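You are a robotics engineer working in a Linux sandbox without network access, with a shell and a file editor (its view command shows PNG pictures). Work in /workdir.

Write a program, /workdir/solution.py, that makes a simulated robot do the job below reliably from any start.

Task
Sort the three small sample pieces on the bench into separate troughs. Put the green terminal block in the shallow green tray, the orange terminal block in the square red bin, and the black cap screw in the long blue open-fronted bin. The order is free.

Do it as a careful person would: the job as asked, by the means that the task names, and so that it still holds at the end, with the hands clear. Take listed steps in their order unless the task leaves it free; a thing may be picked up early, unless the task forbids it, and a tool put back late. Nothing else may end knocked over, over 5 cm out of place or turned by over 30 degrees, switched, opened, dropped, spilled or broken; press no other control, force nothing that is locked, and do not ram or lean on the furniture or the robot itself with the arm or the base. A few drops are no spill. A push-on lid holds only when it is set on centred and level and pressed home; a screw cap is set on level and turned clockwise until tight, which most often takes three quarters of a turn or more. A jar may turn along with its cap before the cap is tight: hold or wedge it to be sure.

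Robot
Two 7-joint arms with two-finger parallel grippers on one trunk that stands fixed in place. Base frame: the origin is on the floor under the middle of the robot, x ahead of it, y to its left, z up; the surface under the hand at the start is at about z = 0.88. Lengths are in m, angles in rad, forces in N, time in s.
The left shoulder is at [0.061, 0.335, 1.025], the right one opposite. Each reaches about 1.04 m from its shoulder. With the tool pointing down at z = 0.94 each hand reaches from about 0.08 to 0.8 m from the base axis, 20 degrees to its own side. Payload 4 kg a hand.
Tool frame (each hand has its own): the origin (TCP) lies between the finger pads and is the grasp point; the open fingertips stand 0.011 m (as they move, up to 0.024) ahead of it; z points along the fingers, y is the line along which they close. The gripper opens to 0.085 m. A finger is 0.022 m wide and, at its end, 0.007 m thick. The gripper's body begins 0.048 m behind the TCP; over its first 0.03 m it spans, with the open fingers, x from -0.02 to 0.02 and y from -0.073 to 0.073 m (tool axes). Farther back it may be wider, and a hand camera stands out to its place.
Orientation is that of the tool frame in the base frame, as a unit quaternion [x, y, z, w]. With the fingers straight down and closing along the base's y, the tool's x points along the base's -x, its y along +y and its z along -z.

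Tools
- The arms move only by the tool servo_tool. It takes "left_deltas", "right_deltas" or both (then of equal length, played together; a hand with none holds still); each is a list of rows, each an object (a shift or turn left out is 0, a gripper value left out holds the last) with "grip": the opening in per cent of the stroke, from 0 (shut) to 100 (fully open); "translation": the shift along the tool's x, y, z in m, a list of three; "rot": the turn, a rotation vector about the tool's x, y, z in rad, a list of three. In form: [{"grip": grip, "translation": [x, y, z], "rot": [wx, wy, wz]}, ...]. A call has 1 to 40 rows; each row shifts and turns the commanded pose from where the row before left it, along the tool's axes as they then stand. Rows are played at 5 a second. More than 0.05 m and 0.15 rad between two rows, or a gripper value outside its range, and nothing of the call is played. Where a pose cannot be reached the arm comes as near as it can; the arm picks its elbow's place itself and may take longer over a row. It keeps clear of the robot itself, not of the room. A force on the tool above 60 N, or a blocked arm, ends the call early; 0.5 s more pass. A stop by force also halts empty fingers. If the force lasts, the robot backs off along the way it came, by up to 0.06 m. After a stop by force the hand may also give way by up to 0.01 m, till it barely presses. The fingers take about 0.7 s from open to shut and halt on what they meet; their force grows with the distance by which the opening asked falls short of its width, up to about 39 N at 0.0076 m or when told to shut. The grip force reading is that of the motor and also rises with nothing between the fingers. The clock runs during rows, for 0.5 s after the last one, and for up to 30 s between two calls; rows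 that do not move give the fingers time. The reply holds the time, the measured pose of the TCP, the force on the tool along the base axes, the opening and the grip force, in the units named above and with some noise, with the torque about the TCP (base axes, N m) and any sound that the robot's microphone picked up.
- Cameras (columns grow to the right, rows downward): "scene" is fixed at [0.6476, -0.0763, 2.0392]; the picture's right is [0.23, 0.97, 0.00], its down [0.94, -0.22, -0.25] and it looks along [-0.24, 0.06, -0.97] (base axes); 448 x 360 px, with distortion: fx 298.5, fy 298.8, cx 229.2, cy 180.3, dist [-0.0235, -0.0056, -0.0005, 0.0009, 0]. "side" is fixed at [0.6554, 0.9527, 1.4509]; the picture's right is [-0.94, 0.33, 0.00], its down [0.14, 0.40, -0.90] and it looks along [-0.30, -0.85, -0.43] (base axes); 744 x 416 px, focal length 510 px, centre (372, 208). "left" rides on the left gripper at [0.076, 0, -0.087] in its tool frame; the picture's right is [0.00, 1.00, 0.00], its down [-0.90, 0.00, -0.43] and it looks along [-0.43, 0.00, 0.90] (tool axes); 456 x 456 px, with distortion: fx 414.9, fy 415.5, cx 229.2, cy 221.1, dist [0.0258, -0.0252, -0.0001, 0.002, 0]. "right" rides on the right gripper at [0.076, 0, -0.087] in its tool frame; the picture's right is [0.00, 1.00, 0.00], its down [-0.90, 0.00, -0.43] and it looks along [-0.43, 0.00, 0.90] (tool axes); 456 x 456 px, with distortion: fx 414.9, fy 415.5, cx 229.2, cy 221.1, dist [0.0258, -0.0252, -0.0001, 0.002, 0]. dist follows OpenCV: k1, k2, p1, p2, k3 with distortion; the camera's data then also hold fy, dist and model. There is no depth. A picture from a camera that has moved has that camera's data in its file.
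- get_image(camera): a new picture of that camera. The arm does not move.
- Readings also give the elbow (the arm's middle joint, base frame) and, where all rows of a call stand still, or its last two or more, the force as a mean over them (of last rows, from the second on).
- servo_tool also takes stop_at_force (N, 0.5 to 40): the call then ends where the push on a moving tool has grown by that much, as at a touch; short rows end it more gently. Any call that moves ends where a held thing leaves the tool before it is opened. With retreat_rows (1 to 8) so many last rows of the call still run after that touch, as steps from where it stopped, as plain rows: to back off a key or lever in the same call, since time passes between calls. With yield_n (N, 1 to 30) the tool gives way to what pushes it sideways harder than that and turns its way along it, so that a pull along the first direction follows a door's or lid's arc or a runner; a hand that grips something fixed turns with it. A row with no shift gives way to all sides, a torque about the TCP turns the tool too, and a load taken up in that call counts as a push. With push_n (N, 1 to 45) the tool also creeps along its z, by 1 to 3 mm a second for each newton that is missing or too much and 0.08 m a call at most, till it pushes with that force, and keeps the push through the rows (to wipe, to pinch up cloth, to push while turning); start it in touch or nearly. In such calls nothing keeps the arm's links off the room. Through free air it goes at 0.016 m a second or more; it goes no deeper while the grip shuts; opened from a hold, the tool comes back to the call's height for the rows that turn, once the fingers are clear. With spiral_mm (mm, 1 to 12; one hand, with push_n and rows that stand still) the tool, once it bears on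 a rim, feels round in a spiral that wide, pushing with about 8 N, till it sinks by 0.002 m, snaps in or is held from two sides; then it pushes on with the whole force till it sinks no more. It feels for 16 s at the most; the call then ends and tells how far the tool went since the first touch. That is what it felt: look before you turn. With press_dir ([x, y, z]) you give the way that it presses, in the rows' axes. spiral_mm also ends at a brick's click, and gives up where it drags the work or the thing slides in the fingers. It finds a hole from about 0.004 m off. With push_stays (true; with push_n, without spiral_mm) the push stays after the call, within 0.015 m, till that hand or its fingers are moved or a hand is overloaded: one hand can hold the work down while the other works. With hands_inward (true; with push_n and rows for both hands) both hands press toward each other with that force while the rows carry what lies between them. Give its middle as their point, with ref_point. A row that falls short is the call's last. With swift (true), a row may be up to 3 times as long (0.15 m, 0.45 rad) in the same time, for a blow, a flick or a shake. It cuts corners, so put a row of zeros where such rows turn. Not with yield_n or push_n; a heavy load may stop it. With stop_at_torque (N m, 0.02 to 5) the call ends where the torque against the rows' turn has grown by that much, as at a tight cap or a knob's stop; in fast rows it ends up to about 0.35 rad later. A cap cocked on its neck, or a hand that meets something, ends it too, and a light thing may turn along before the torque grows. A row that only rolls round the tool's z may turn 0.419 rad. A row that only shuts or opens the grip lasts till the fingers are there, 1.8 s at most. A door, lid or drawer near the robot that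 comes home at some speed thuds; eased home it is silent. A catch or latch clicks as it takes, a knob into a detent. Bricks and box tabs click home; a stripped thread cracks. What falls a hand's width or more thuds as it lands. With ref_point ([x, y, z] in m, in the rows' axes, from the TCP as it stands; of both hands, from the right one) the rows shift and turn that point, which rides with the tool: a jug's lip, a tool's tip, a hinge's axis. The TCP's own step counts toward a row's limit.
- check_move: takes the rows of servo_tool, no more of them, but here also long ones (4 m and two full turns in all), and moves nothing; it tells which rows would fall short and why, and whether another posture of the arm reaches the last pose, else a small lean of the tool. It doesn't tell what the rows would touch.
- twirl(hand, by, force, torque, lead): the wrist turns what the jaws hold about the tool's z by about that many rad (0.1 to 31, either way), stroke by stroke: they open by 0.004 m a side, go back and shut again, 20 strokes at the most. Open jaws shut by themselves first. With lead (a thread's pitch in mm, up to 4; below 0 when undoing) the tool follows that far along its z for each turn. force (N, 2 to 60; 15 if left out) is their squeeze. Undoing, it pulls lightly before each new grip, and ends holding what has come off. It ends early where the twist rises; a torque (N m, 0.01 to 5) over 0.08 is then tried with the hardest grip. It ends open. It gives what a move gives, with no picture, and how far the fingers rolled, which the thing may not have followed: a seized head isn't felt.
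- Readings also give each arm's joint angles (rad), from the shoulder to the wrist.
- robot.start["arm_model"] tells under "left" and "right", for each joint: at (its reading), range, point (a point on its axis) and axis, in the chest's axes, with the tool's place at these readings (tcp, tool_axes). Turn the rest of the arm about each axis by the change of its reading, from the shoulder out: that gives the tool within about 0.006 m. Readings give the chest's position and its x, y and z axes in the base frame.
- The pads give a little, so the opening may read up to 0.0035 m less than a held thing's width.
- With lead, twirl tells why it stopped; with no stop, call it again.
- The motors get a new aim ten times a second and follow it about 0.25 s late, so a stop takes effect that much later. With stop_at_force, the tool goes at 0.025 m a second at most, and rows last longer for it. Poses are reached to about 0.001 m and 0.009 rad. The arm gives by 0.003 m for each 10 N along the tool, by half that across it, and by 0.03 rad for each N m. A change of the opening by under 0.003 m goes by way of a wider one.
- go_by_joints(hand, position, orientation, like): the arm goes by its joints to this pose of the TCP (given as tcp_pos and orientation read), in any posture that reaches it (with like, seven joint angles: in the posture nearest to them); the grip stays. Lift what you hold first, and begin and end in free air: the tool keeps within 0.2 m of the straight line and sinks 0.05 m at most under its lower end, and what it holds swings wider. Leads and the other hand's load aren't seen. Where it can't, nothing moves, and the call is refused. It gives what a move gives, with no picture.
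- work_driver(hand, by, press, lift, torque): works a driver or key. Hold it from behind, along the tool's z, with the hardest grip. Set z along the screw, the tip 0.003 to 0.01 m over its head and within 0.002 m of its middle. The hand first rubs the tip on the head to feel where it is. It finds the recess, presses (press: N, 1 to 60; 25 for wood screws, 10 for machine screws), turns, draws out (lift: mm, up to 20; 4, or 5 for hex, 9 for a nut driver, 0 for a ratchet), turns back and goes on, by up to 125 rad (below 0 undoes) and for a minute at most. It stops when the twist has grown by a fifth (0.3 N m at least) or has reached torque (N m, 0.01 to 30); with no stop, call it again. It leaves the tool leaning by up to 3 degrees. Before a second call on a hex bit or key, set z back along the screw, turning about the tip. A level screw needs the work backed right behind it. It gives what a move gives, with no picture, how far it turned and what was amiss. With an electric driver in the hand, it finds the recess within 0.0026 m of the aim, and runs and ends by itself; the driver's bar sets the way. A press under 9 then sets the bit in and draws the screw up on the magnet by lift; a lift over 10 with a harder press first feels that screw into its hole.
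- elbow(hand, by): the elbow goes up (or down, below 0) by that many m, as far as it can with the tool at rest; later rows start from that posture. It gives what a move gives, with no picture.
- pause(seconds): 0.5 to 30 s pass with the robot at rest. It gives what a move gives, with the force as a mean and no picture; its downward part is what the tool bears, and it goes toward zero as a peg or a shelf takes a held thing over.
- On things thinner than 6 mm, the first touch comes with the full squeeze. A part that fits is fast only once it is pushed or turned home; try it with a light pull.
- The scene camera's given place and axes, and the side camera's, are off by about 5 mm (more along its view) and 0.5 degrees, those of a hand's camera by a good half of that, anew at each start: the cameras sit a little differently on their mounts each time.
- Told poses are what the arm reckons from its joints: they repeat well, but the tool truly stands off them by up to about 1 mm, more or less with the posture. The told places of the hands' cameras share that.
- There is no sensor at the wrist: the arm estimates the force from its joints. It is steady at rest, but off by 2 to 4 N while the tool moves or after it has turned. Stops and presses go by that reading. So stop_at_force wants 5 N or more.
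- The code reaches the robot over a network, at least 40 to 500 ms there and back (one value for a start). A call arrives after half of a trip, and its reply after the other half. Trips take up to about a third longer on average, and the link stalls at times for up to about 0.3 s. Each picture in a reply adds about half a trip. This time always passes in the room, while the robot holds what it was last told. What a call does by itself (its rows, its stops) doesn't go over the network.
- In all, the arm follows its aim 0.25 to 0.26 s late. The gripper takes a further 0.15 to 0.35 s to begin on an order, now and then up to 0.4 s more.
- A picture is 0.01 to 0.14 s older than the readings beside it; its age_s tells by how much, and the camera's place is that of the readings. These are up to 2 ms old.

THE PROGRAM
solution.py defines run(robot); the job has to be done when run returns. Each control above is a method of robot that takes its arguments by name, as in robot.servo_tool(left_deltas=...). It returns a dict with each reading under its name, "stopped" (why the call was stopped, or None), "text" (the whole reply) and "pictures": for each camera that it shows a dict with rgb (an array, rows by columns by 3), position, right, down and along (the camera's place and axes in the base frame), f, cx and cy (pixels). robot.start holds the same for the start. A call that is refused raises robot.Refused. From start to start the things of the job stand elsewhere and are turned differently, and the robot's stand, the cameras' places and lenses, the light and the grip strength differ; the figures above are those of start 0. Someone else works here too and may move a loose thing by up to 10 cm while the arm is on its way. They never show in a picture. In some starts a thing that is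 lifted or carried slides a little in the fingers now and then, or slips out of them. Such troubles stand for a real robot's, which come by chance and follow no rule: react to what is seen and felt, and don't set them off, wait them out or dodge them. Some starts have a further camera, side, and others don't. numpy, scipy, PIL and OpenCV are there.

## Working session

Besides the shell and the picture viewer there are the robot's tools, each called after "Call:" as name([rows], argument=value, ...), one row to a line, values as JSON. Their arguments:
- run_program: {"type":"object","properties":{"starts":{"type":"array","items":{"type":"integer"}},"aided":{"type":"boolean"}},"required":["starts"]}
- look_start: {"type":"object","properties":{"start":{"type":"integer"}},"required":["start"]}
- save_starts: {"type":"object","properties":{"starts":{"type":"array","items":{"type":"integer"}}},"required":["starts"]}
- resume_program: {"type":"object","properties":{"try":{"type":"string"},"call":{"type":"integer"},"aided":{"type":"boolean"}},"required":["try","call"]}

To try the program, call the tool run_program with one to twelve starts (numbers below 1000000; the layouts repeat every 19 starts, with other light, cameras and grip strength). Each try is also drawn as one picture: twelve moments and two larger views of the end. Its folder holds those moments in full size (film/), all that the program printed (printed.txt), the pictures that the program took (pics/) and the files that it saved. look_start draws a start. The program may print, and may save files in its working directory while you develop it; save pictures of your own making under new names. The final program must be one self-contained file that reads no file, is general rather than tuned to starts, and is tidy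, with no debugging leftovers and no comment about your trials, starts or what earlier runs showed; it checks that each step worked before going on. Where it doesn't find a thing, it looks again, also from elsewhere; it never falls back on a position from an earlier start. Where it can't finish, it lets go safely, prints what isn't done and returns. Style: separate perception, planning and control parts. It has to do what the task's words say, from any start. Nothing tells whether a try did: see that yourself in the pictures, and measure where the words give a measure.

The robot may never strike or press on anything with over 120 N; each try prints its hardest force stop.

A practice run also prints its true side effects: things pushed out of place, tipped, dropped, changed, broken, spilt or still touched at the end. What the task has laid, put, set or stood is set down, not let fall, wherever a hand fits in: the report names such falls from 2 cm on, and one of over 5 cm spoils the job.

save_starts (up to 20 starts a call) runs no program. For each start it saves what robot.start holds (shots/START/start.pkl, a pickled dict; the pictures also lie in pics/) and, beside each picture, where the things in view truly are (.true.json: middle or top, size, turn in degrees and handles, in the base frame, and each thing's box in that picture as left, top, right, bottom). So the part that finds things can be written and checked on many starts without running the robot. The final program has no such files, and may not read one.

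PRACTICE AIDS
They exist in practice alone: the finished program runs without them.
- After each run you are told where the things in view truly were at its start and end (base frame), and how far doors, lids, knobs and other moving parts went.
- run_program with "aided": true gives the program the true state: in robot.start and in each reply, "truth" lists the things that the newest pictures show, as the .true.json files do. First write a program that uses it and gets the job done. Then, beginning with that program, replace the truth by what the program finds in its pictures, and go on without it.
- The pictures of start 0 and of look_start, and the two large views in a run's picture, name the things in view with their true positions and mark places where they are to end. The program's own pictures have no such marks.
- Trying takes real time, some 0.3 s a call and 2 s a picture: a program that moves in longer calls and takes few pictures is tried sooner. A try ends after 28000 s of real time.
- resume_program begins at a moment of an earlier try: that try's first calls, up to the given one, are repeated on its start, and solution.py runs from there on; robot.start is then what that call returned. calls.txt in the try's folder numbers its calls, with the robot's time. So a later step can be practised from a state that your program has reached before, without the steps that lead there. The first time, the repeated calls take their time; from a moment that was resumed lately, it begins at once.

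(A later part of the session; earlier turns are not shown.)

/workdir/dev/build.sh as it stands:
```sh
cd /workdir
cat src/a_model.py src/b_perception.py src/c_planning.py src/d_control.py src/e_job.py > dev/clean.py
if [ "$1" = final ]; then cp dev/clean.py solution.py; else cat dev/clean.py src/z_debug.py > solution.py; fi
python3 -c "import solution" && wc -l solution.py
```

```bash
cd /workdir && cat src/d_control.py src/e_job.py src/z_debug.py
```

```text
# =============================================================================
# Control
# =============================================================================

MOST_ROWS = 40
TRAVEL_STEP, TURN_STEP = 0.036, 0.14    # per row
NARROW_STEP, TOUCH_STEP = 0.005, 0.002
TOUCH_FORCE = 6.5


class Setback(Exception):
    """A step didn't work out; the job recovers and tries again."""


def resampled(poses, step):
    """One pose per row along a path, starting and ending gently."""
    positions = np.array([pose.position for pose in poses])
    rotations = Rotation.from_matrix([pose.axes for pose in poses])
    rows = np.maximum(np.linalg.norm(np.diff(positions, axis=0), axis=1) / step,
                      (rotations[1:] * rotations[:-1].inv()).magnitude() / TURN_STEP)
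    marks = np.concatenate([[0.0], np.cumsum(rows + 1e-6)])
    count = int(np.ceil(marks[-1])) + 1
    pace = np.minimum(1.0, np.minimum(np.arange(count) + 1, count - np.arange(count)) / 2)
    times = np.minimum(np.cumsum(pace) / pace.sum(), 1.0) * marks[-1]
    places = np.column_stack([np.interp(times, marks, column) for column in positions.T])
    return [Pose(*pair) for pair in zip(places, Slerp(marks, rotations)(times).as_matrix())]


class Link:
    """The robot, with its latest readings."""

    def __init__(self, robot):
        self.robot, self.readings = robot, robot.start

    def servo(self, **arguments):
        """Plays rows; returns why the call was stopped, or None."""
        reply = self._call(self.robot.servo_tool, **arguments)
        self.readings = reply
        return reply["stopped"]

    def picture(self, camera):
        return self._call(self.robot.get_image, camera=camera)["pictures"][camera]

    def _call(self, control, **arguments):
        try:
            return control(**arguments)
        except self.robot.Refused as refusal:
            raise Setback(f"the robot refused a call: {refusal}") from refusal


class Hand:
    """One arm's moves and grip. It keeps the commanded pose, since rows build on that."""

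    def __init__(self, link, arm):
        self.link, self.arm, self.side = link, arm, arm.side
        self.commanded = self.pose
        self.way_up = []    # poses back to free air, while the hand is down among the things

    @property
    def pose(self):
        return measured_pose(self.link.readings, self.side)

    @property
    def width(self):
        return self.link.readings[self.side + "_width"]

    @property
    def roll(self):
        """The wrist's roll as Arm.roll counts it; the joint's reading tells at which stop it is."""
        by_joint = np.pi - self.arm.roll_sign * self.link.readings[self.side + "_joint angles"][6]
        return by_joint + wrap(self.arm.roll(self.commanded.position, self.commanded.yaw) - by_joint)

    def holds(self, hold):
        return hold.width - 0.0055 < self.width < hold.width + 0.007

    def follow(self, poses, step, opening=None, guarded=False):
        """Moves through the poses; returns why it was stopped on the way, or None."""
        targets = resampled([self.commanded, *poses], step)
        for first in range(0, len(targets), MOST_ROWS):
            rows = []
            for target in targets[first:first + MOST_ROWS]:
                axes = self.commanded.axes
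                rows.append({"translation": (axes.T @ (target.position - self.commanded.position)).tolist(),
                             "rot": Rotation.from_matrix(axes.T @ target.axes).as_rotvec().tolist()})
                self.commanded = target
            if opening is not None:
                rows[0]["grip"] = 100 * min(opening / STROKE, 1.0)
            guard = {"stop_at_force": TOUCH_FORCE} if guarded else {}
            stopped = self.link.servo(**{self.side + "_deltas": rows}, **guard)
            if stopped or not self._is_at(self.commanded):
                self.commanded = self.pose
                return stopped or "the arm fell short"
        return None

    def _is_at(self, pose):
        askew = Rotation.from_matrix(self.pose.axes.T @ pose.axes).magnitude()
        return np.linalg.norm(self.pose.position - pose.position) < 0.006 and askew < 0.04

    def grip(self, opening):
        self.link.servo(**{self.side + "_deltas": [{"grip": 100 * min(opening / STROKE, 1.0)}]})

    def descend(self, path, beyond):
        """Goes down a path and so far beyond, or till it touches; returns its height over the path's end."""
        end = path[-1]
        self.way_up = path[::-1]
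        near = end.position[2] + 0.008
        narrow = [pose for pose in path if pose.position[2] > near] + [end.shifted(0.008 * UP)]
        if not self.follow(narrow, NARROW_STEP, guarded=True):
            self.follow([end.shifted(-beyond * UP)], TOUCH_STEP, guarded=True)
        return self.pose.position[2] - end.position[2]

    def ascend(self):
        """Goes back up the way it came down; returns why it was stopped, or None."""
        above = [pose for pose in self.way_up if pose.position[2] > self.pose.position[2] + 0.003]
        stopped = self.follow(above, 2.5 * NARROW_STEP) if above else None
        if not stopped:
            self.way_up = []
        return stopped


# =============================================================================
# Job
# =============================================================================

MOST_ROUNDS = 16
LOOK_WIDTH = 0.07           # opening of an empty hand that looks about
HIGH_LOOK, LOW_LOOK, BIN_LOOK = 0.17, 0.06, 0.065   # fingertips over what is looked at
SET_DOWN_SLACK = 0.015      # a touch this far over the floor still counts as the piece's


class Job:
    """Sorts the pieces one by one, looking before and after each step."""

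    def __init__(self, robot):
        self.link = Link(robot)
        self.arms = [Arm(side, robot.start) for side in SIDES]
        self.hands = {arm.side: Hand(self.link, arm) for arm in self.arms}
        self.bench = Bench()
        self.greys = dict.fromkeys((*SIDES, "scene"), np.float32([170, 170, 170]))
        self.mounts = {}        # measured shift of each hand's camera, in tool axes
        self.load = None        # (hand, piece, grasp) while a piece is held
        self.failures = dict.fromkeys(self.bench.pieces, 0)

    def run(self):
        for camera in ("scene", *SIDES):
            self.bench.update(self.view(camera, self.link.readings["pictures"][camera]))
        for _ in range(MOST_ROUNDS):
            piece = None
            try:
                self.recover()
                if self.bench.overview is None or all(p.sorted for p in self.bench.pieces):
                    self.survey()
                piece = self.next_piece()
                if piece is None:
                    break
                self.sort(piece)
            except Setback as setback:
                print(f"{piece.name if piece else 'survey'}: {setback}")
                if piece is not None:
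                    self.failures[piece] += 1
        self.finish()

    def finish(self):
        for step in (self.recover, self.park_both):
            try:
                step()
            except Setback as setback:
                print(setback)
        for piece in self.bench.pieces:
            print(f"{piece.name} is in the {piece.goal.name}" if piece.sorted
                  else f"NOT DONE: {piece.name} is not known to be in the {piece.goal.name}")

    # --- looking ---

    def view(self, camera, picture=None):
        shift = np.zeros(3)
        if camera in self.mounts:
            shift = self.hands[camera].pose.axes @ self.mounts[camera]
        view = View(camera, picture or self.link.picture(camera), self.link.readings, shift,
                    self.greys[camera], self.load[0].side if self.load else None)
        self.greys[camera] = view.grey
        return view

    def observe(self, camera):
        """Takes a picture; returns the things that it shows."""
        return self.bench.update(self.view(camera), self.load[1] if self.load else None)

    def look(self, hand, target, rise, yaw=None, opening=LOOK_WIDTH):
        """Looks down on a place with a hand's camera; returns the things seen."""
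        if yaw is None:
            yaw = hand.arm.bearing(target) + np.clip(hand.roll, 0.7, 2 * np.pi - 0.7)
        opening = None if self.load else opening
        pose = plan_look(hand.arm, target, yaw, rise, opening or hand.width, self.obstacles())
        if pose is None:
            return set()
        self.travel(hand, pose, opening)
        return self.observe(hand.side)

    def survey(self):
        """Looks over the whole bench with the arms out of the way."""
        self.park_both()
        view = self.bench.overview = self.view("scene")
        self.bench.update(view)
        self.bench.doubt_sorted(view)

    def search(self, thing):
        """Looks for a thing whose place is unknown: from above, then with the hands all over the bench."""
        expected = self.bench.expected.get(thing, np.array([0.55, 0.0]))
        places = [np.array([x, y, BENCH_Z]) for x in (0.38, 0.58) for y in np.arange(-0.34, 0.52, 0.17)]
        places += [bin_.middle for bin_ in self.bench.bins if bin_.pose is not None]
        for place in [None] + sorted(places, key=lambda place: distance(place, expected)):
            if place is None:
                self.survey()
            else:
                self.look(self.hand_for(place), place, BENCH_Z + 0.22 - place[2])
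            if thing.pose is not None:
                return
        raise Setback(f"the {thing.name} is nowhere to be seen")

    def calibrate(self, hand, piece):
        """Measures the hand camera's mounting error by looking at a piece from all round."""
        self.mounts.pop(hand.side, None)
        target, sightings = piece.middle, []
        rolls = np.pi + np.array([-0.75, -0.25, 0.25, 0.75]) * np.pi
        for roll in rolls if hand.roll < np.pi else rolls[::-1]:
            if piece in self.look(hand, target, HIGH_LOOK, hand.arm.bearing(target) + roll):
                sightings.append((hand.pose.axes, piece.pose))
        if not sightings:
            self.bench.lose(piece)
            raise Setback("it isn't where it was seen")
        shift = mount_shift(sightings)
        if shift is not None:
            self.mounts[hand.side] = shift
        elif self.failures[piece] < 2:
            raise Setback("the looks at it from all round don't agree")

    # --- moving ---

    def obstacles(self, but=None):
        return Obstacles(self.bench.things_but(self.load[1] if self.load else but))

    def hand_for(self, place):
        return self.hands["left" if place[1] > 0 else "right"]

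    def travel(self, hand, goal, opening=None, alone=True):
        """Moves a hand through free air to a pose, with the other hand out of the way."""
        if alone:
            self.park(self.hands["right" if hand.side == "left" else "left"])
        route = plan_route(hand.arm, hand.commanded, hand.roll, goal, max(hand.width, opening or 0),
                           self.obstacles())
        if route is None:
            raise Setback(f"no way for the {hand.side} hand")
        stopped = hand.follow(route, TRAVEL_STEP, opening)
        self.check_load()
        if stopped:
            raise Setback(f"the {hand.side} hand was stopped: {stopped}")

    def park(self, hand):
        pose = hand.arm.parked(hand.roll)
        if np.linalg.norm(hand.pose.position - pose.position) > 0.03:
            self.travel(hand, pose, alone=False)

    def park_both(self):
        for hand in self.hands.values():
            self.park(hand)

    def check_load(self):
        if self.load and not self.load[0].holds(self.load[2].hold):
            hand, piece, _ = self.load
            self.load = None
            self.bench.lose(piece, hand.pose.position)
            raise Setback("it left the fingers")

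    def recover(self):
        """After a setback: brings the hands up into free air and sets down what is still held."""
        for hand in self.hands.values():
            if hand.ascend():
                raise Setback(f"the {hand.side} hand can't rise")
        self.check_load()
        if self.load:
            self.set_aside()

    # --- sorting one piece ---

    def next_piece(self):
        """The piece that is easiest to take now; taking it may make room for the others."""
        def effort(piece):
            known = piece.pose is not None and piece.goal.pose is not None
            plan = self.plan(piece) if known else None
            return self.failures[piece] + (20 if plan is None else plan[1].cost)
        return min((p for p in self.bench.pieces if not p.sorted), key=effort, default=None)

    def plan(self, piece):
        """(direct, grasp): how to take a piece, and whether that hand can go on to its bin; or None."""
        obstacles = self.obstacles(piece)
        yaws = {side: hand.commanded.yaw for side, hand in self.hands.items()}
        direct = plan_direct(self.arms, piece, obstacles, yaws)
        if direct is not None:
            return True, direct[1]
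        grasp = plan_any_grasp(self.arms, piece, obstacles, yaws)
        return None if grasp is None else (False, grasp)

    def sort(self, piece):
        for thing in (piece.goal, piece):
            if thing.pose is None:
                self.search(thing)
        plan = self.line_up(piece)
        if plan is None:
            piece.sorted = True
            return
        direct, grasp = plan
        self.pick(piece, grasp)
        if direct:
            self.put_in_bin()
        else:
            self.set_aside()
        self.confirm(self.hands[grasp.arm.side], piece, direct)

    def line_up(self, piece):
        """Brings a hand over the piece till a close look and the plan agree; None if it lies in its bin."""
        for _ in range(6):
            plan = self.plan(piece)
            hand = self.hands[plan[1].arm.side] if plan else self.hand_for(piece.pose)
            if hand.side not in self.mounts and not piece.goal.covers(piece.pose):
                self.calibrate(hand, piece)
                plan = self.plan(piece)
                if plan and plan[1].arm is not hand.arm:
                    continue
            before = piece.pose
            if plan is None or not piece.sharp:
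                seen = self.look(hand, piece.middle, HIGH_LOOK)
            else:
                seen = self.look(hand, piece.middle, LOW_LOOK, plan[1].path[-1].yaw, plan[1].opening + 0.012)
            if piece not in seen:
                self.find_again(hand, piece)
            elif piece.goal.covers(piece.pose):
                return None
            elif distance(before, piece.pose) < 0.012:
                low = hand.pose.position[2] < BENCH_Z + HIGH_LOOK + 0.02
                self.observe("scene")
                plan = self.plan(piece)
                if plan is None:
                    raise Setback("no hand fits round it")
                if low and plan[1].arm is hand.arm:
                    return plan
        raise Setback("it can't be lined up with a hand")

    def find_again(self, hand, piece):
        """Looks from higher up and from another side for a piece that a look didn't show."""
        target = piece.middle
        for roll in sorted((np.pi / 2, 3 * np.pi / 2), key=lambda roll: abs(roll - hand.roll)):
            if piece in self.look(hand, target, HIGH_LOOK, hand.arm.bearing(target) + roll):
                return
        self.bench.lose(piece)
        raise Setback("it isn't where it was seen")

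    def pick(self, piece, grasp):
        hand = self.hands[grasp.arm.side]
        self.go_over(hand, grasp.path[0], grasp.opening)
        thin = grasp.hold.tip_height < 0.003
        height = hand.descend(grasp.path, 0.004 if thin else 0.0)
        if height > 0.004:
            raise Setback("the fingers met something on the way down")
        if thin:
            hand.follow([hand.commanded.shifted(0.001 * UP)], TOUCH_STEP)
        hand.grip(0.0)
        if not hand.holds(grasp.hold):
            width = hand.width
            hand.grip(grasp.opening)
            raise Setback(f"the fingers shut to {width:.3f} m, which isn't its width")
        self.load = hand, piece, grasp
        stopped = hand.ascend()
        self.check_load()
        if stopped:
            raise Setback(f"the lift was stopped: {stopped}")

    def go_over(self, hand, pose, opening=None):
        """Brings a hand to the top of a descent: straight if it is already above it."""
        if (distance(hand.commanded.position, pose.position) < 0.02
                and abs(wrap(hand.commanded.yaw - pose.yaw)) < 0.3):
            stopped = hand.follow([pose], TRAVEL_STEP / 2, opening)
            self.check_load()
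            if stopped:
                raise Setback(f"the {hand.side} hand was stopped: {stopped}")
        else:
            self.travel(hand, pose, opening)
        if opening is not None and abs(hand.width - opening) > 0.003:
            hand.grip(opening)

    def put_in_bin(self):
        """Carries the held piece over its bin, makes sure of the bin's place there and sets it down."""
        hand, piece, grasp = self.load
        bin_, rise, sure = piece.goal, BIN_LOOK, False
        for _ in range(7):
            release = plan_release(hand.arm, grasp.hold, bin_, self.obstacles(), hand.roll)
            if release is None:
                raise Setback(f"the hand doesn't fit into the {bin_.name} from here")
            before, bottom = bin_.pose, release.path[-1]
            if sure:
                self.go_over(hand, release.path[0])
                self.observe(hand.side)
                if not has_moved(bin_, before, max(0.004, release.clearance / 2), 0.1) and self.set_down(release):
                    return
                sure = False
                continue
            seen = self.look(hand, np.array([*bottom.position[:2], bin_.top]), rise, bottom.yaw)
            if bin_ not in seen:
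                self.observe("scene")
                rise += 0.04
            sure = bin_ in seen and not has_moved(bin_, before, 0.025, 0.15)
        raise Setback(f"it couldn't be set down in the {bin_.name}")

    def set_aside(self):
        """Sets the held piece down on free bench, for the other hand or a better hold."""
        hand, piece, grasp = self.load
        for _ in range(3):
            release = plan_relay(self.arms, piece, grasp, self.obstacles(), self.bench.overview)
            if release is None:
                break
            bottom = release.path[-1]
            self.look(hand, np.array([*bottom.position[:2], BENCH_Z]), LOW_LOOK + 0.03, bottom.yaw)
            if self.obstacles().clearance(bottom, hand_boxes(release.opening)) > release.clearance - 0.005:
                self.go_over(hand, release.path[0])
                if self.set_down(release):
                    return
        raise Setback("no free place to set it down")

    def set_down(self, release):
        """Lowers the held piece till it touches and lets go; False if the hand met something before."""
        hand, piece, grasp = self.load
        height = hand.descend(release.path, 0.008)
        self.check_load()
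        landed = height < SET_DOWN_SLACK
        if landed:
            hand.grip(release.opening)
            self.load = None
            piece.pose = np.array([*hand.pose.position[:2], hand.pose.yaw + grasp.piece_yaw])
            self.bench.expected[piece] = piece.pose[:2]
        if hand.ascend():
            raise Setback(f"the {hand.side} hand can't rise")
        return landed

    def confirm(self, hand, piece, in_bin):
        """Checks by a look that the piece lies where it was set down."""
        if piece not in self.look(hand, piece.middle, 2 * LOW_LOOK):
            self.find_again(hand, piece)
        piece.sorted = piece.goal.covers(piece.pose)
        if in_bin and not piece.sorted:
            raise Setback(f"it lies outside the {piece.goal.name}")


def run(robot):
    Job(robot).run()


# ---- development only ----
import pickle as _pk, time as _time
_D = {"truth": {}, "views": [], "n": 0}
_NAMES = {'green pass tray': 'green tray', 'red reject bin': 'red bin', 'screw bin': 'blue bin', 'cap screw': 'black cap screw'}
def _note_truth(r):
    _D["n"] += 1
    _D["raw"] = r.get("truth")
def _true_for(thing):
    c = [t for t in (_D.get("raw") or []) if _NAMES.get(t["name"], "block") == (thing.name if "block" not in thing.name else "block")]
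    if not c or thing.pose is None: return None
    t = min(c, key=lambda t: distance(t["centre"], thing.pose))
    return np.array([*t["centre"][:2], np.radians(t["yaw"] + (90 if thing.name == "blue bin" else 0))])
_call0 = Link._call
def _call(self, control, **a):
    r = _call0(self, control, **a); _note_truth(r)
    if "camera" not in a:
        side = "left" if "left_deltas" in a else "right"
        if r["stopped"] or "sound" in r["text"] or "heard" in r["text"]:
            print("     #%d t=%.1f" % (_D["n"], r["clock"]), side, "stop:", str(r["stopped"])[:110], r[side + "_tcp_pos"], r[side + "_wrist_force"], "w", r[side + "_width"], [l for l in r["text"].split("\n") if "sound" in l or "heard" in l])
    return r
Link._call = _call
_view0 = View.__init__
def _view(self, name, picture, readings, *a):
    _view0(self, name, picture, readings, *a)
    self._rec = dict(name=name, picture=picture, readings={k: v for k, v in readings.items() if k not in ("pictures", "text", "truth")}, args=a, truth=_D.get("raw"), n=_D["n"])
View.__init__ = _view
_up0 = Bench.update
def _up(self, view, held=None):
    view._rec["before"] = {t.name: None if t.pose is None else t.pose.copy() for t in self.things_but()}
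    seen = _up0(self, view, held); out = []
    view._rec["after"] = {t.name: t.pose.copy() for t in seen}
    _D["views"].append(view._rec)
    for t in self.things_but():
        if t in seen:
            T = _true_for(t); tag = t.name[:2] + ("B" if t.goal is None else "")
            out.append(tag + ("(%.3f %.3f %.0f)" % (*t.pose[:2], np.degrees(t.pose[2])) if T is None else "[%.1f %.1f %.1f]" % (*(1000 * (t.pose - T)[:2]), np.degrees(wrap(t.pose[2] - T[2], t.shape.period)))))
    print("   v%d #%d %s" % (len(_D["views"]) - 1, _D["n"], view.name), " ".join(out))
    return seen
Bench.update = _up
def _wrap(cls, name, f):
    o = getattr(cls, name)
    def g(self, *a, **k):
        r = o(self, *a, **k); f(self, r, *a, **k); return r
    setattr(cls, name, g)
_wrap(Job, "calibrate", lambda s, r, h, p: print(" calibrated", h.side, np.round(1000 * s.mounts.get(h.side, np.full(3, np.nan)), 1)))
_wrap(Hand, "descend", lambda s, r, p, b: print(" descend #%d %s to %s lean %.2f: height %.1f mm; lateral %s" % (_D["n"], s.side, p[-1].position.round(3), np.linalg.norm(p[-1].lean), 1000 * r, (1000 * (s.pose.position - p[-1].position))[:2].round(1)), s.link.readings[s.side + "_wrist_force"], np.round(s.link.readings[s.side + "_joint angles"], 1)))
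_wrap(Hand, "grip", lambda s, r, o: print(" grip #%d %.3f -> %.4f" % (_D["n"], o, s.width)))
_wrap(Job, "line_up", lambda s, r, p: print("LINED UP", p.name, r and (r[0], r[1].arm.side, r[1].hold.width, round(r[1].opening, 3), round(float(r[1].clearance), 4), round(float(r[1].cost), 2))))
_run0 = run
def run(robot):
    _D["raw"] = robot.start.get("truth"); t0 = _time.process_time()
    try:
        _run0(robot)
    finally:
        _pk.dump(_D["views"], open("views.pkl", "wb")); print("cpu %.0f s" % (_time.process_time() - t0))
```

```bash
cd /workdir && cat dev/rv.py dev/t_perc.py dev/t_rep.py; cat runs/005_start4/printed.txt; nproc; free -g
```

```text
# re-run perception on logged views: rv.py run:view ...
import sys,pickle,glob; sys.path.insert(0,'dev')
from t_ov import *
def load(run):
    return pickle.load(open(glob.glob(f'runs/{int(run):03d}_*')[0]+'/views.pkl','rb'))
def rebuild(r):
    v=View(r['name'],r['picture'],r['readings'],*r['args']); bins,pieces=make_things()
    for t in bins+pieces: t.pose=r['before'].get(t.name)
    return v,bins,pieces
if __name__=='__main__':
  ims=[];k=1.0 if len(sys.argv)>7 else 1.3; S=int(456*k)+1
  for a in sys.argv[1:]:
    run,i=a.split(':'); r=load(run)[int(i)]; v,bins,pieces=rebuild(r); im=base(v,k)
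    for b in bins:
        f=find_bin(v,b); m=bin_blob(v,b)
        if m is not None:
            for p in v.outline(m,~in_work_area(v.ground)): cv2.circle(im,tuple(((p+.5)*k).astype(int)),1,(0,0,0),-1)
        if f: draw(v,im,f.shape,f.pose,f.foot,(0,255,255),k); b.pose=f.pose
    for p in pieces:
        for f in find_piece(v,p,bins): draw(v,im,f.shape,f.pose,f.foot,(255,255,0),k)
    cv2.putText(im,a,(3,16),0,.55,(255,255,255),2)
    c=np.zeros((S,S,3),np.uint8); c[:im.shape[0],:im.shape[1]]=im; ims.append(c)
  n=4 if len(ims)>6 else min(3,len(ims))
  while len(ims)%n: ims.append(np.zeros((S,S,3),np.uint8))
  cv2.imwrite('view/a.png',np.vstack([np.hstack(ims[i:i+n]) for i in range(0,len(ims),n)]))
import sys,pickle,json,time,numpy as np,cv2
exec(open('src/a_model.py').read()+open('src/b_perception.py').read())
def truth(s):
    T=json.load(open(f'shots/{s}/pics/000_scene.true.json'))['things']; out={}
    for t in T:
        n={'green pass tray':'green tray','red reject bin':'red bin','screw bin':'blue bin','cap screw':'black cap screw'}.get(t['name'])
        if n is None: n='green terminal block' if 'green terminal block' not in out else 'orange terminal block'
        out[n]=np.array([*t['centre'][:2],np.radians(t['yaw']+(90 if n=='blue bin' else 0))])
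    return out
def err(f,T): return np.r_[(f.pose[:2]-T[:2])*1000,np.degrees(wrap(f.pose[2]-T[2],f.shape.period))]
if __name__=='__main__':
  np.set_printoptions(precision=1,suppress=True,linewidth=200)
  log=[]
  for s in range(int(sys.argv[1]),int(sys.argv[2])):
    d=pickle.load(open(f'shots/{s}/start.pkl','rb')); T=truth(s); bins,pieces=make_things()
    for cam in('scene','left','right'):
        t0=time.time(); v=View(cam,d['pictures'][cam],d,np.zeros(3),np.float32([170]*3))
        for b in bins:
            f=find_bin(v,b)
            if f:
                log.append((s,cam,b.name,err(f,T[b.name]),f.cost,f.on_edge,f.outside))
                if cam=='scene': b.pose=f.pose
            elif cam=='scene': print('MISS',s,b.name)
        for p in pieces:
            fs=find_piece(v,p,bins)
            if cam=='scene' and not any(np.hypot(*err(f,T[p.name])[:2])<30 for f in fs): print('miss',s,p.name,'hidden',v.hidden[v.cover(p.shape,T[p.name],.88)].mean().round(2))
            for f in fs: log.append((s,cam,p.name,err(f,T[p.name]),f.cost,f.on_edge,f.outside,f.shape is UPENDED_BLOCK))
        t=time.time()-t0
  print('time',t); pickle.dump(log,open(f'dev/log_{sys.argv[1]}.pkl','wb'))
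import pickle,numpy as np,collections
np.set_printoptions(precision=2,suppress=True,linewidth=200)
L=pickle.load(open('dev/log_0.pkl','rb'))+pickle.load(open('dev/log_28.pkl','rb'))
G=collections.defaultdict(list);B=collections.defaultdict(list)
for l in L:
    k=(l[1]=='scene',l[2]); e=l[3]
    (G if np.hypot(*e[:2])<30 else B)[k].append(l)
for k in sorted(G):
    e=np.array([l[3] for l in G[k]]); q=np.array([l[4:] for l in G[k]],float)
    print('scene' if k[0] else 'hand',k[1],len(e),'mean',e.mean(0),'sd',e.std(0),'max',np.abs(e).max(0),'wrong',len(B[k]))
    print('     min',q.min(0),'\n     med',np.median(q,0),'\n     max',q.max(0))
    for l in sorted(B[k],key=lambda l:-(l[7] if len(l)>7 else 0))[:5]: print('       X',l[0],l[1],l[3].round(),np.array(l[4:],float))
   v0 #0 scene grB[-3.7 -7.1 0.1] reB[-4.9 -5.8 -0.3] blB[-2.1 -9.1 -0.1] gr[-2.7 -6.1 -2.2] or[-3.3 -5.6 -4.8] bl[-0.6 -6.2 1.0]
   v1 #0 left grB[8.7 -1.3 0.4] blB[8.6 4.0 0.9] gr[6.4 0.1 0.2] bl[4.1 -0.5 0.6]
   v2 #0 right grB[-4.1 2.0 0.4] reB[-5.2 0.2 0.4] gr[-6.7 0.2 7.2] or[-7.3 0.2 0.8]
   v3 #3 scene grB[-4.1 2.0 0.4] reB[-5.2 0.2 0.4] blB[8.6 4.0 0.9] gr[-6.7 0.2 7.2] or[-7.3 0.2 0.8] bl[4.1 -0.5 0.6]
   v4 #5 left blB[8.2 -0.1 0.5] bl[2.7 2.0 0.1]
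   v5 #7 left bl[-1.1 1.3 -0.5]
   v6 #9 left bl[-0.5 -2.6 -0.2]
   v7 #11 left grB[8.8 -3.6 1.5] gr[5.3 -3.9 3.0] bl[2.5 -2.6 0.4]
 calibrated left [ 2.5 -1.1  0. ]
   v8 #13 left bl[1.8 0.7 -0.1]
   v9 #14 scene grB[8.8 -3.6 1.5] reB[-5.2 0.2 0.4] blB[8.2 -0.1 0.5] gr[5.3 -3.9 3.0] or[-7.3 0.2 0.8]
LINED UP black cap screw (True, 'left', 0.008, 0.028, inf, 0.0)
 descend #17 left to [0.372 0.213 0.905] lean 0.00: height -1.7 mm; lateral [0.  0.6] [-2.5, -1.0, 3.9] [ 0.5  0.3  0.2  2.1 -0.1  0.8 -1.8]
 grip #19 0.000 -> 0.0081
   v10 #22 left grB[8.8 -3.9 0.7] blB[3.0 2.0 0.1]
   v11 #24 left 
     #26 t=45.3 left stop: stopped in row 10 (left hand): the force on the tool changed by as much as was asked; the commanded pose now l [0.6749, 0.2367, 0.9085] [1.1, 1.6, -1.5] w 0.0081 []
 descend #26 left to [0.674 0.236 0.909] lean 0.00: height -0.4 mm; lateral [0.6 0.6] [1.1, 1.6, -1.5] [ 0.3  0.9  0.2  1.  -0.2  1.3 -1.7]
 grip #27 0.016 -> 0.0165
   v12 #30 left grB[0.6 -3.8 0.5]
   v13 #32 left grB[2.4 -4.2 0.7]
   v14 #34 left blB[0.7 1.6 0.3] bl[0.9 1.2 0.7]
   v15 #37 right grB[-2.3 2.2 0.4] reB[-2.8 1.7 0.5] gr[-4.9 3.0 -0.2] or[-6.0 1.4 2.9]
   v16 #39 right grB[2.6 8.0 1.7] or[0.5 4.6 -0.2]
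   v17 #41 right gr[4.1 -0.4 -2.0]
   v18 #43 right grB[0.8 -2.9 -0.1] gr[-2.2 -4.9 -6.3] or[-1.9 -4.5 0.2]
 calibrated right [-4.9 -0.1  0. ]
   v19 #45 right gr[-0.5 1.7 -4.8] or[-0.8 1.0 1.3]
   v20 #46 scene grB[0.8 -2.9 -0.1] reB[-2.8 1.7 0.5] blB[0.7 1.6 0.3] gr[-0.5 1.7 -4.8]
LINED UP orange terminal block (True, 'right', 0.027, 0.047, 0.0381, 0.12)
 descend #49 right to [ 0.366 -0.143  0.906] lean 0.00: height 0.5 mm; lateral [ 1.4 -0.1] [-0.7, -1.8, -0.8] [ 0.8  0.3  0.3  2.  -0.1  0.8 -2.3]
 grip #50 0.000 -> 0.0272
   v21 #53 right reB[-1.2 -1.2 0.4]
   v22 #55 right 
     #57 t=96.8 right stop: stopped in row 10 (right hand): the force on the tool changed by as much as was asked; the commanded pose now  [0.5978, -0.3176, 0.9109] [-0.3, -1.1, 0.1] w 0.0272 []
 descend #57 right to [ 0.597 -0.317  0.911] lean 0.00: height 0.2 mm; lateral [ 1.  -0.4] [-0.3, -1.1, 0.1] [ 0.2  0.7  0.4  1.4 -0.3  1.1 -1.7]
 grip #58 0.035 -> 0.0347
   v23 #61 right reB[-1.3 0.5 -0.7] or[-1.2 0.9 0.7]
   v24 #64 left grB[0.5 -2.9 0.4] gr[-0.3 -2.1 0.7]
   v25 #65 scene grB[0.5 -2.9 0.4] reB[-1.3 0.5 -0.7] blB[0.7 1.6 0.3]
LINED UP green terminal block (True, 'left', 0.027, 0.047, 0.0298, 0.14)
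 descend #68 left to [ 0.415 -0.014  0.906] lean 0.00: height 0.2 mm; lateral [-2.3 -0.2] [-0.2, -0.1, 1.4] [ 0.5  0.6 -0.5  1.5  0.3  1.1 -1.1]
 grip #69 0.000 -> 0.0269
   v26 #72 left grB[0.6 -0.2 0.6]
   v27 #74 left 
     #76 t=125.8 left stop: stopped in row 9 (left hand): the force on the tool changed by as much as was asked; the commanded pose now li [0.595, -0.0536, 0.9102] [-0.5, 1.8, 0.7] w 0.0269 []
 descend #76 left to [ 0.598 -0.053  0.911] lean 0.00: height -0.5 mm; lateral [-2.6 -0.4] [-0.5, 1.8, 0.7] [ 0.5  1.  -0.5  0.7  0.4  1.5 -0.7]
 grip #77 0.035 -> 0.0347
   v28 #80 left grB[3.4 -2.1 0.5] gr[-0.9 -1.0 0.2]
   v29 #82 scene grB[3.4 -2.1 0.5] reB[-1.3 0.5 -0.7] blB[0.7 1.6 0.3]
green terminal block is in the green tray
orange terminal block is in the red bin
black cap screw is in the blue bin
cpu 8 s
2
               total        used        free      shared  buff/cache   available
Mem:               3           0           3           0           0           3
Swap:              0           0           0
```

```bash
cd /workdir && python3 - <<'E'
s=open('src/z_debug.py').read()
s=s.replace('''_D = {"truth"''','''_print0 = print
def print(*a, **k):
    with open("log.txt", "a") as f: _print0(*a, file=f)
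    if a and isinstance(a[0], str) and not a[0].startswith((" ", "LINED")): _print0(*a, **k)
_D = {"truth"''',1)
open('src/z_debug.py','w').write(s)
E
sh dev/build.sh
```

```text
1381 solution.py
```

Call:
run_program(starts=[0,8,6,12], aided=true)

```text
start 0: the program ran to its end; ended at 267 s after 151 calls; force stops 0; side effects: none; picture: runs/006_start0/film.png
truly, at the start (base frame, m): terminal block middle [0.395, 0.183, 0.893], turned 80.0 degrees; green pass tray middle [0.593, 0.007, 0.902], turned -92.0 degrees; terminal block middle [0.384, -0.168, 0.893], turned 2.0 degrees; red reject bin middle [0.416, -0.305, 0.92], turned -82.0 degrees; cap screw middle [0.341, 0.175, 0.886], turned 13.0 degrees; screw bin middle [0.461, 0.427, 0.942], turned -32.0 degrees
truly, at the end (base frame, m): terminal block middle [0.595, 0.008, 0.897], turned -3.0 degrees; green pass tray middle [0.593, 0.007, 0.902], turned -92.0 degrees; terminal block middle [0.416, -0.303, 0.897], turned 7.0 degrees; red reject bin middle [0.416, -0.305, 0.92], turned -83.0 degrees; cap screw middle [0.471, 0.447, 0.889], turned -120.0 degrees; screw bin middle [0.461, 0.427, 0.942], turned -32.0 degrees
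truly, parts that move: top drawer slides from 0 (shut) to 420 (open) mm: 0 at the start, 0 to 0 on the way, 0 at the end; test fixture clamp turns from 90 (shut) to 0 (open) degrees: 0 at the start, 0 to 0 on the way, 0 at the end; test fixture tilting table turns from 0 (shut) to 65 (open) degrees: 0 at the start, 0 to 0 on the way, 0 at the end; parts scale tare button slides from 0 (shut) to 2 (open) mm: -0 at the start, -0 to -0 on the way, -0 at the end; zero button slides from 0 (shut) to 4 (open) mm: -0 at the start, -0 to -0 on the way, -0 at the end; home button slides from 0 (shut) to 4 (open) mm: -0 at the start, -0 to -0 on the way, -0 at the end; shuttle button slides from 0 (shut) to 4 (open) mm: -0 at the start, -0 to -0 on the way, -0 at the end; index button slides from 0 (shut) to 4 (open) mm: -0 at the start, -0 to -0 on the way, -0 at the end
black cap screw: it couldn't be set down in the blue bin
survey: it left the fingers
green terminal block: it couldn't be set down in the green tray
green terminal block is in the green tray
orange terminal block is in the red bin
black cap screw is in the blue bin
cpu 18 s

start 8: the program ran to its end; ended at 601 s after 316 calls; force stops 0; side effects: none; picture: runs/006_start8/film.png
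truly, at the start (base frame, m): terminal block middle [0.473, 0.22, 0.893], turned -94.0 degrees; green pass tray middle [0.681, 0.056, 0.902], turned -79.0 degrees; terminal block middle [0.448, -0.12, 0.893], turned -40.0 degrees; red reject bin middle [0.697, -0.258, 0.92], turned -3.0 degrees; cap screw middle [0.559, -0.191, 0.886], turned -68.0 degrees; screw bin middle [0.645, 0.353, 0.942], turned -4.0 degrees
truly, at the end (base frame, m): terminal block middle [0.681, 0.054, 0.897], turned -79.0 degrees; green pass tray middle [0.681, 0.056, 0.902], turned -79.0 degrees; terminal block middle [0.696, -0.26, 0.897], turned -92.0 degrees; red reject bin middle [0.697, -0.258, 0.92], turned -3.0 degrees; cap screw middle [0.646, 0.375, 0.889], turned -94.0 degrees; screw bin middle [0.645, 0.353, 0.942], turned -4.0 degrees
truly, parts that move: top drawer slides from 0 (shut) to 420 (open) mm: 0 at the start, 0 to 0 on the way, 0 at the end; parts scale tare button slides from 0 (shut) to 2 (open) mm: -0 at the start, -0 to -0 on the way, -0 at the end; zero button slides from 0 (shut) to 4 (open) mm: -0 at the start, -0 to -0 on the way, -0 at the end; home button slides from 0 (shut) to 4 (open) mm: -0 at the start, -0 to -0 on the way, -0 at the end; shuttle button slides from 0 (shut) to 4 (open) mm: -0 at the start, -0 to -0 on the way, -0 at the end; index button slides from 0 (shut) to 4 (open) mm: -0 at the start, -0 to -0 on the way, -0 at the end; emergency stop slides from 0 (shut) to 9 (open) mm: 0 at the start, 0 to 0 on the way, 0 at the end; station button slides from 0 (shut) to 4 (open) mm: -0 at the start, -0 to -0 on the way, -0 at the end
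black cap screw: it isn't where it was seen
black cap screw: the black cap screw is nowhere to be seen
black cap screw: the black cap screw is nowhere to be seen
black cap screw: the left hand was stopped: the arm fell short
black cap screw: the left hand was stopped: the arm fell short
black cap screw: the left hand was stopped: the arm fell short
black cap screw: the left hand was stopped: the arm fell short
black cap screw: the left hand was stopped: the arm fell short
black cap screw: the left hand was stopped: the arm fell short
black cap screw: the left hand was stopped: the arm fell short
black cap screw: the left hand was stopped: the arm fell short
black cap screw: the left hand was stopped: the arm fell short
black cap screw: the left hand was stopped: the arm fell short
green terminal block is in the green tray
orange terminal block is in the red bin
NOT DONE: black cap screw is not known to be in the blue bin
cpu 27 s

start 6: the program ran to its end; ended at 852 s after 459 calls; force stops 0; side effects: none; picture: runs/006_start6/film.png
truly, at the start (base frame, m): terminal block middle [0.35, 0.2, 0.893], turned 175.0 degrees; green pass tray middle [0.546, -0.003, 0.902], turned 5.0 degrees; terminal block middle [0.462, -0.303, 0.893], turned -158.0 degrees; red reject bin middle [0.636, -0.343, 0.92], turned -97.0 degrees; cap screw middle [0.373, -0.012, 0.886], turned -93.0 degrees; screw bin middle [0.741, 0.263, 0.942], turned 172.0 degrees
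truly, at the end (base frame, m): terminal block middle [0.543, -0.007, 0.897], turned -175.0 degrees; green pass tray middle [0.546, -0.003, 0.902], turned 5.0 degrees; terminal block middle [0.643, -0.34, 0.897], turned 173.0 degrees; red reject bin middle [0.636, -0.343, 0.92], turned -97.0 degrees; cap screw middle [0.739, 0.235, 0.889], turned -97.0 degrees; screw bin middle [0.741, 0.263, 0.942], turned 172.0 degrees
truly, parts that move: parts scale tare button slides from 0 (shut) to 2 (open) mm: -0 at the start, -0 to -0 on the way, -0 at the end; top drawer slides from 0 (shut) to 420 (open) mm: 0 at the start, 0 to 0 on the way, 0 at the end; middle drawer slides from 0 (shut) to 420 (open) mm: 0 at the start, 0 to 0 on the way, 0 at the end; zero button slides from 0 (shut) to 4 (open) mm: -0 at the start, -0 to -0 on the way, -0 at the end; home button slides from 0 (shut) to 4 (open) mm: -0 at the start, -0 to -0 on the way, -0 at the end; shuttle button slides from 0 (shut) to 4 (open) mm: -0 at the start, -0 to -0 on the way, -0 at the end; index button slides from 0 (shut) to 4 (open) mm: -0 at the start, -0 to -0 on the way, -0 at the end; station button slides from 0 (shut) to 4 (open) mm: -0 at the start, -0 to -0 on the way, -0 at the end
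black cap screw: it isn't where it was seen
black cap screw: it isn't where it was seen
black cap screw: the black cap screw is nowhere to be seen
black cap screw: it isn't where it was seen
black cap screw: the black cap screw is nowhere to be seen
black cap screw: the black cap screw is nowhere to be seen
black cap screw: the black cap screw is nowhere to be seen
black cap screw: the black cap screw is nowhere to be seen
black cap screw: the black cap screw is nowhere to be seen
black cap screw: the black cap screw is nowhere to be seen
black cap screw: the black cap screw is nowhere to be seen
black cap screw: the black cap screw is nowhere to be seen
black cap screw: the right hand was stopped: the arm fell short
black cap screw: the black cap screw is nowhere to be seen
green terminal block is in the green tray
orange terminal block is in the red bin
NOT DONE: black cap screw is not known to be in the blue bin
cpu 37 s

start 12: the program ran to its end; ended at 231 s after 125 calls; force stops 0; side effects: block is still touched; picture: runs/006_start12/film.png
truly, at the start (base frame, m): terminal block middle [0.45, 0.149, 0.893], turned 76.0 degrees; green pass tray middle [0.628, 0.03, 0.902], turned -90.0 degrees; terminal block middle [0.4, -0.239, 0.893], turned -150.0 degrees; red reject bin middle [0.539, -0.277, 0.92], turned 93.0 degrees; cap screw middle [0.355, 0.262, 0.886], turned -165.0 degrees; screw bin middle [0.44, 0.469, 0.942], turned 86.0 degrees
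truly, at the end (base frame, m): terminal block middle [0.252, 0.5, 1.162], turned 163.0 degrees; green pass tray middle [0.628, 0.03, 0.902], turned -90.0 degrees; terminal block middle [0.543, -0.276, 0.897], turned -178.0 degrees; red reject bin middle [0.539, -0.277, 0.92], turned 93.0 degrees; cap screw middle [0.414, 0.47, 0.89], turned 175.0 degrees; screw bin middle [0.44, 0.469, 0.942], turned 86.0 degrees
truly, parts that move: zero button slides from 0 (shut) to 4 (open) mm: -0 at the start, -0 to -0 on the way, -0 at the end; home button slides from 0 (shut) to 4 (open) mm: -0 at the start, -0 to -0 on the way, -0 at the end; parts scale tare button slides from 0 (shut) to 2 (open) mm: -0 at the start, -0 to -0 on the way, -0 at the end; shuttle button slides from 0 (shut) to 4 (open) mm: -0 at the start, -0 to -0 on the way, -0 at the end; index button slides from 0 (shut) to 4 (open) mm: -0 at the start, -0 to -0 on the way, -0 at the end; emergency stop slides from 0 (shut) to 9 (open) mm: 0 at the start, 0 to 0 on the way, 0 at the end; station button slides from 0 (shut) to 4 (open) mm: -0 at the start, -0 to -0 on the way, -0 at the end; lane dial turns from 0 (shut) to 120 (open) degrees: 0 at the start, 0 to 0 on the way, 0 at the end
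green terminal block: the left hand was stopped: the arm fell short
black cap screw: it isn't where it was seen
green terminal block: the left hand was stopped: the arm fell short
black cap screw: it isn't where it was seen
green terminal block: the left hand was stopped: the arm fell short
survey: the left hand was stopped: the arm fell short
survey: the left hand was stopped: the arm fell short
survey: the left hand was stopped: the arm fell short
survey: the left hand was stopped: the arm fell short
survey: the left hand was stopped: the arm fell short
survey: the left hand was stopped: the arm fell short
survey: the left hand was stopped: the arm fell short
survey: the left hand was stopped: the arm fell short
survey: the left hand was stopped: the arm fell short
survey: the left hand was stopped: the arm fell short
NOT DONE: green terminal block is not known to be in the green tray
orange terminal block is in the red bin
NOT DONE: black cap screw is not known to be in the blue bin
cpu 15 s
```

```bash
cd /workdir; cat runs/006_start0/log.txt | cut -c1-230
```

```text
   v0 #0 scene grB[11.0 -3.6 -0.2] reB[12.6 0.4 -0.8] blB[6.3 -3.5 0.7] or[10.5 -4.2 -10.1] bl[12.3 -4.0 -1.7]
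   v1 #0 left grB[0.1 -4.4 -0.6] gr[-2.5 -1.3 1.3] bl[-3.0 -0.8 -0.3]
   v2 #0 right reB[-1.3 -1.9 -0.7] or[-1.7 -1.3 -1.1]
   v3 #3 scene grB[0.1 -4.4 -0.6] reB[-1.3 -1.9 -0.7] blB[7.6 -4.3 2.9] or[-1.7 -1.3 -1.1] bl[-3.0 -0.8 -0.3]
   v4 #5 left gr[-1.3 1.2 0.4] bl[-1.0 -0.3 -0.2]
   v5 #7 left blB[-42.5 -47.2 37.8] gr[0.6 -0.8 -1.7] bl[0.0 -2.2 -0.1]
   v6 #9 left gr[2.3 -0.9 -0.3] bl[2.5 -1.0 0.4]
   v7 #11 left gr[1.2 0.1 1.9] bl[0.7 0.7 -0.3]
 calibrated left [-1.4 -0.8  0. ]
   v8 #13 left gr[1.9 1.0 3.2] bl[1.5 -0.5 0.5]
   v9 #14 scene grB[0.1 -4.4 -0.6] reB[-1.3 -1.9 -0.7] blB[7.5 -4.2 2.9] gr[14.5 -3.8 33.8] or[-1.7 -1.3 -1.1]
LINED UP black cap screw (True, 'left', 0.008, 0.028, 0.0376, 0.05)
 descend #17 left to [0.338 0.173 0.905] lean 0.00: height -1.7 mm; lateral [ 0.6 -0.6] [0.1, 0.2, 3.4] [ 0.1  0.3 -0.6  2.1  0.2  0.8  2.2]
 grip #19 0.000 -> 0.0080
   v10 #22 left blB[-10.4 60.1 90.0]
   v11 #24 left blB[-0.5 2.3 -0.2]
   v12 #26 left 
   v13 #27 scene grB[0.1 -4.4 -0.6] reB[-1.3 -1.9 -0.7] blB[-0.5 2.3 -0.2] or[-1.7 -1.3 -1.1]
   v14 #29 left 
   v15 #30 scene grB[0.1 -4.4 -0.6] reB[-1.3 -1.9 -0.7] blB[-0.5 2.3 -0.2] or[-1.7 -1.3 -1.1]
   v16 #32 left grB[1.2 -6.3 0.3]
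   v17 #33 scene grB[1.2 -6.3 0.3] reB[-1.3 -1.9 -0.7] blB[-0.5 2.3 -0.2] or[-1.7 -1.3 -1.1]
   v18 #35 left grB[1.2 -5.9 0.2]
   v19 #36 scene grB[1.2 -5.9 0.2] reB[-1.3 -1.9 -0.7] blB[-0.5 2.3 -0.2] or[-1.7 -1.3 -1.1]
   v20 #38 left grB[2.4 -5.6 0.1] blB[-0.9 -0.9 -0.0]
black cap screw: it couldn't be set down in the blue bin
   v21 #40 left gr[1.2 2.8 0.3]
     #41 t=78.6 left stop: stopped in row 13 (left hand): the held thing left the tool; the commanded pose is now the measured one [0.4596, 0.1683, 1.0103] [-0.2, 0.1, -2.8] w 0.0 ['heard: thud']
survey: it left the fingers
   v22 #43 left gr[0.1 1.7 -0.1] bl[1.6 -0.2 0.4]
   v23 #44 scene grB[2.4 -5.6 0.1] reB[-1.3 -1.9 -0.7] blB[-0.9 -0.9 -0.0] or[-1.7 -1.3 -1.1] bl[1.6 -0.2 0.4]
LINED UP green terminal block (True, 'left', 0.027, 0.047, 0.0224, 0.0)
 descend #47 left to [0.375 0.118 0.906] lean 0.00: height 0.6 mm; lateral [0.  0.4] [-3.4, 0.0, 0.0] [ 0.4  0.4 -0.3  1.9  0.1  0.9  1. ]
 grip #48 0.000 -> 0.0273
   v24 #51 left grB[-32.8 12.8 89.8]
   v25 #53 left grB[34.2 23.5 89.4] bl[-1.5 1.4 3.3]
   v26 #55 left grB[-32.5 38.7 89.7]
   v27 #57 left grB[34.8 35.8 89.4] bl[-1.2 -0.4 -175.4]
   v28 #59 left grB[-32.4 38.9 89.7]
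   v29 #61 left grB[34.7 35.9 89.4] bl[-1.0 -0.7 -175.2]
   v30 #63 left grB[-32.4 38.7 89.7]
green terminal block: it couldn't be set down in the green tray
   v31 #65 left 
     #68 t=114.8 left stop: stopped in row 5 (left hand): the force on the tool changed by as much as was asked; the commanded pose now li [0.3703, 0.0602, 0.9144] [1.0, -0.6, 0.0] w 0.0269 []
 descend #68 left to [0.37  0.06  0.908] lean 0.00: height 6.7 mm; lateral [0.3 0.2] [1.0, -0.6, 0.0] [ 0.4  0.4 -0.5  1.8  0.2  0.9  1.6]
 grip #69 0.035 -> 0.0349
   v32 #73 right grB[-2.3 -77.0 -1.1] reB[-3.6 -1.8 -0.7] or[-1.8 -0.6 -0.4]
   v33 #75 right reB[0.7 1.3 -0.5] or[-1.1 2.7 0.8]
   v34 #77 right reB[1.7 1.9 -0.3] or[1.8 1.6 -0.8]
   v35 #79 right grB[4.4 1.1 -0.5] reB[0.8 -1.1 -0.6] gr[0.8 -3.1 -11.8] or[1.0 -2.1 -0.5] bl[0.6 -4.1 0.8]
 calibrated right [-1.6  1.7  0. ]
   v36 #81 right reB[1.7 -0.8 -0.5] or[0.0 1.2 0.9]
   v37 #82 scene grB[4.4 1.1 -0.5] reB[1.7 -0.8 -0.5] blB[-0.9 -0.9 -0.0] bl[0.6 -4.1 0.8]
LINED UP orange terminal block (True, 'right', 0.037, 0.057, 0.0227, 0.4)
 descend #85 right to [ 0.384 -0.167  0.904] lean 0.00: height 0.4 mm; lateral [0.6 1.2] [1.5, -0.7, 3.2] [ 0.5  0.3 -0.   2.   0.   0.8  1.2]
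 grip #86 0.000 -> 0.0372
   v38 #89 right reB[-1.2 3.2 -0.6]
   v39 #91 right 
     #93 t=170.4 right stop: stopped in row 9 (right hand): the force on the tool changed by as much as was asked; the commanded pose now l [0.4154, -0.3009, 0.9087] [-1.3, -0.5, 1.3] w 0.0372 []
 descend #93 right to [ 0.415 -0.302  0.909] lean 0.00: height -0.7 mm; lateral [0.6 0.9] [-1.3, -0.5, 1.3] [ 0.2  0.3  0.1  2.  -0.1  0.8  1.7]
 grip #94 0.045 -> 0.0447
   v40 #97 right reB[-1.1 2.1 0.5] or[-0.5 0.4 2.1]
   v41 #100 left grB[4.5 1.2 -0.3] bl[-0.0 0.2 0.2]
   v42 #101 scene grB[4.5 1.2 -0.3] reB[-1.1 2.1 0.5] blB[-0.9 -0.9 -0.0]
LINED UP black cap screw (True, 'left', 0.008, 0.028, 0.0152, 0.01)
 descend #104 left to [0.44  0.124 0.905] lean 0.00: height -1.6 mm; lateral [-1.9  0. ] [1.4, -0.9, 3.7] [ 0.3  0.5 -0.3  1.8  0.2  0.9  1.2]
 grip #106 0.000 -> 0.0076
   v43 #109 left 
   v44 #110 scene grB[4.5 1.2 -0.3] reB[-1.1 2.1 0.5] blB[-0.9 -0.9 -0.0]
   v45 #112 left 
   v46 #113 scene grB[4.5 1.2 -0.3] reB[-1.1 2.1 0.5] blB[-0.9 -0.9 -0.0]
   v47 #115 left 
   v48 #116 scene grB[4.5 1.2 -0.3] reB[-1.1 2.1 0.5] blB[-0.9 -0.9 -0.0]
   v49 #118 left blB[1.5 0.6 0.3]
   v50 #120 left 
     #122 t=215.8 left stop: stopped in row 6 (left hand): the force on the tool changed by as much as was asked; the commanded pose now li [0.4733, 0.4494, 0.9134] [0.8, -0.5, 0.7] w 0.0076 []
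 descend #122 left to [0.476 0.449 0.909] lean 0.00: height 4.5 mm; lateral [-2.4  0.5] [0.8, -0.5, 0.7] [-0.4  0.4 -0.2  1.8  0.1  0.9  2.3]
 grip #123 0.016 -> 0.0155
   v51 #126 left 
   v52 #128 left blB[58.3 17.7 -90.0] bl[-0.4 0.9 4.9]
   v53 #131 right gr[-0.5 0.5 -1.9]
   v54 #132 scene grB[4.5 1.2 -0.3] reB[-1.1 2.1 0.5] blB[7.7 -4.1 3.0]
LINED UP green terminal block (True, 'right', 0.027, 0.047, 0.0748, 0.01)
 descend #135 right to [0.368 0.06  0.906] lean 0.00: height 1.4 mm; lateral [1.7 0.2] [-0.8, 2.2, -2.6] [ 0.7  0.6 -0.4  1.5  0.2  1.1 -0.5]
 grip #136 0.000 -> 0.0273
   v55 #139 right grB[2.1 1.3 -0.1]
   v56 #141 right 
     #143 t=253.2 right stop: stopped in row 10 (right hand): the force on the tool changed by as much as was asked; the commanded pose now  [0.596, 0.0079, 0.9117] [0.0, 0.2, 2.4] w 0.0273 []
 descend #143 right to [0.595 0.008 0.911] lean 0.00: height 1.0 mm; lateral [ 0.9 -0.4] [0.0, 0.2, 2.4] [ 0.5  0.9 -0.2  0.9  0.2  1.4 -0.7]
 grip #144 0.035 -> 0.0349
   v57 #147 right grB[1.9 -1.3 0.1]
   v58 #149 right grB[-0.6 -1.8 0.1] gr[-1.1 3.0 1.5]
   v59 #151 scene grB[-0.6 -1.8 0.1] reB[-1.1 2.1 0.5] blB[7.8 -4.4 2.6]
green terminal block is in the green tray
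orange terminal block is in the red bin
black cap screw is in the blue bin
cpu 18 s
```

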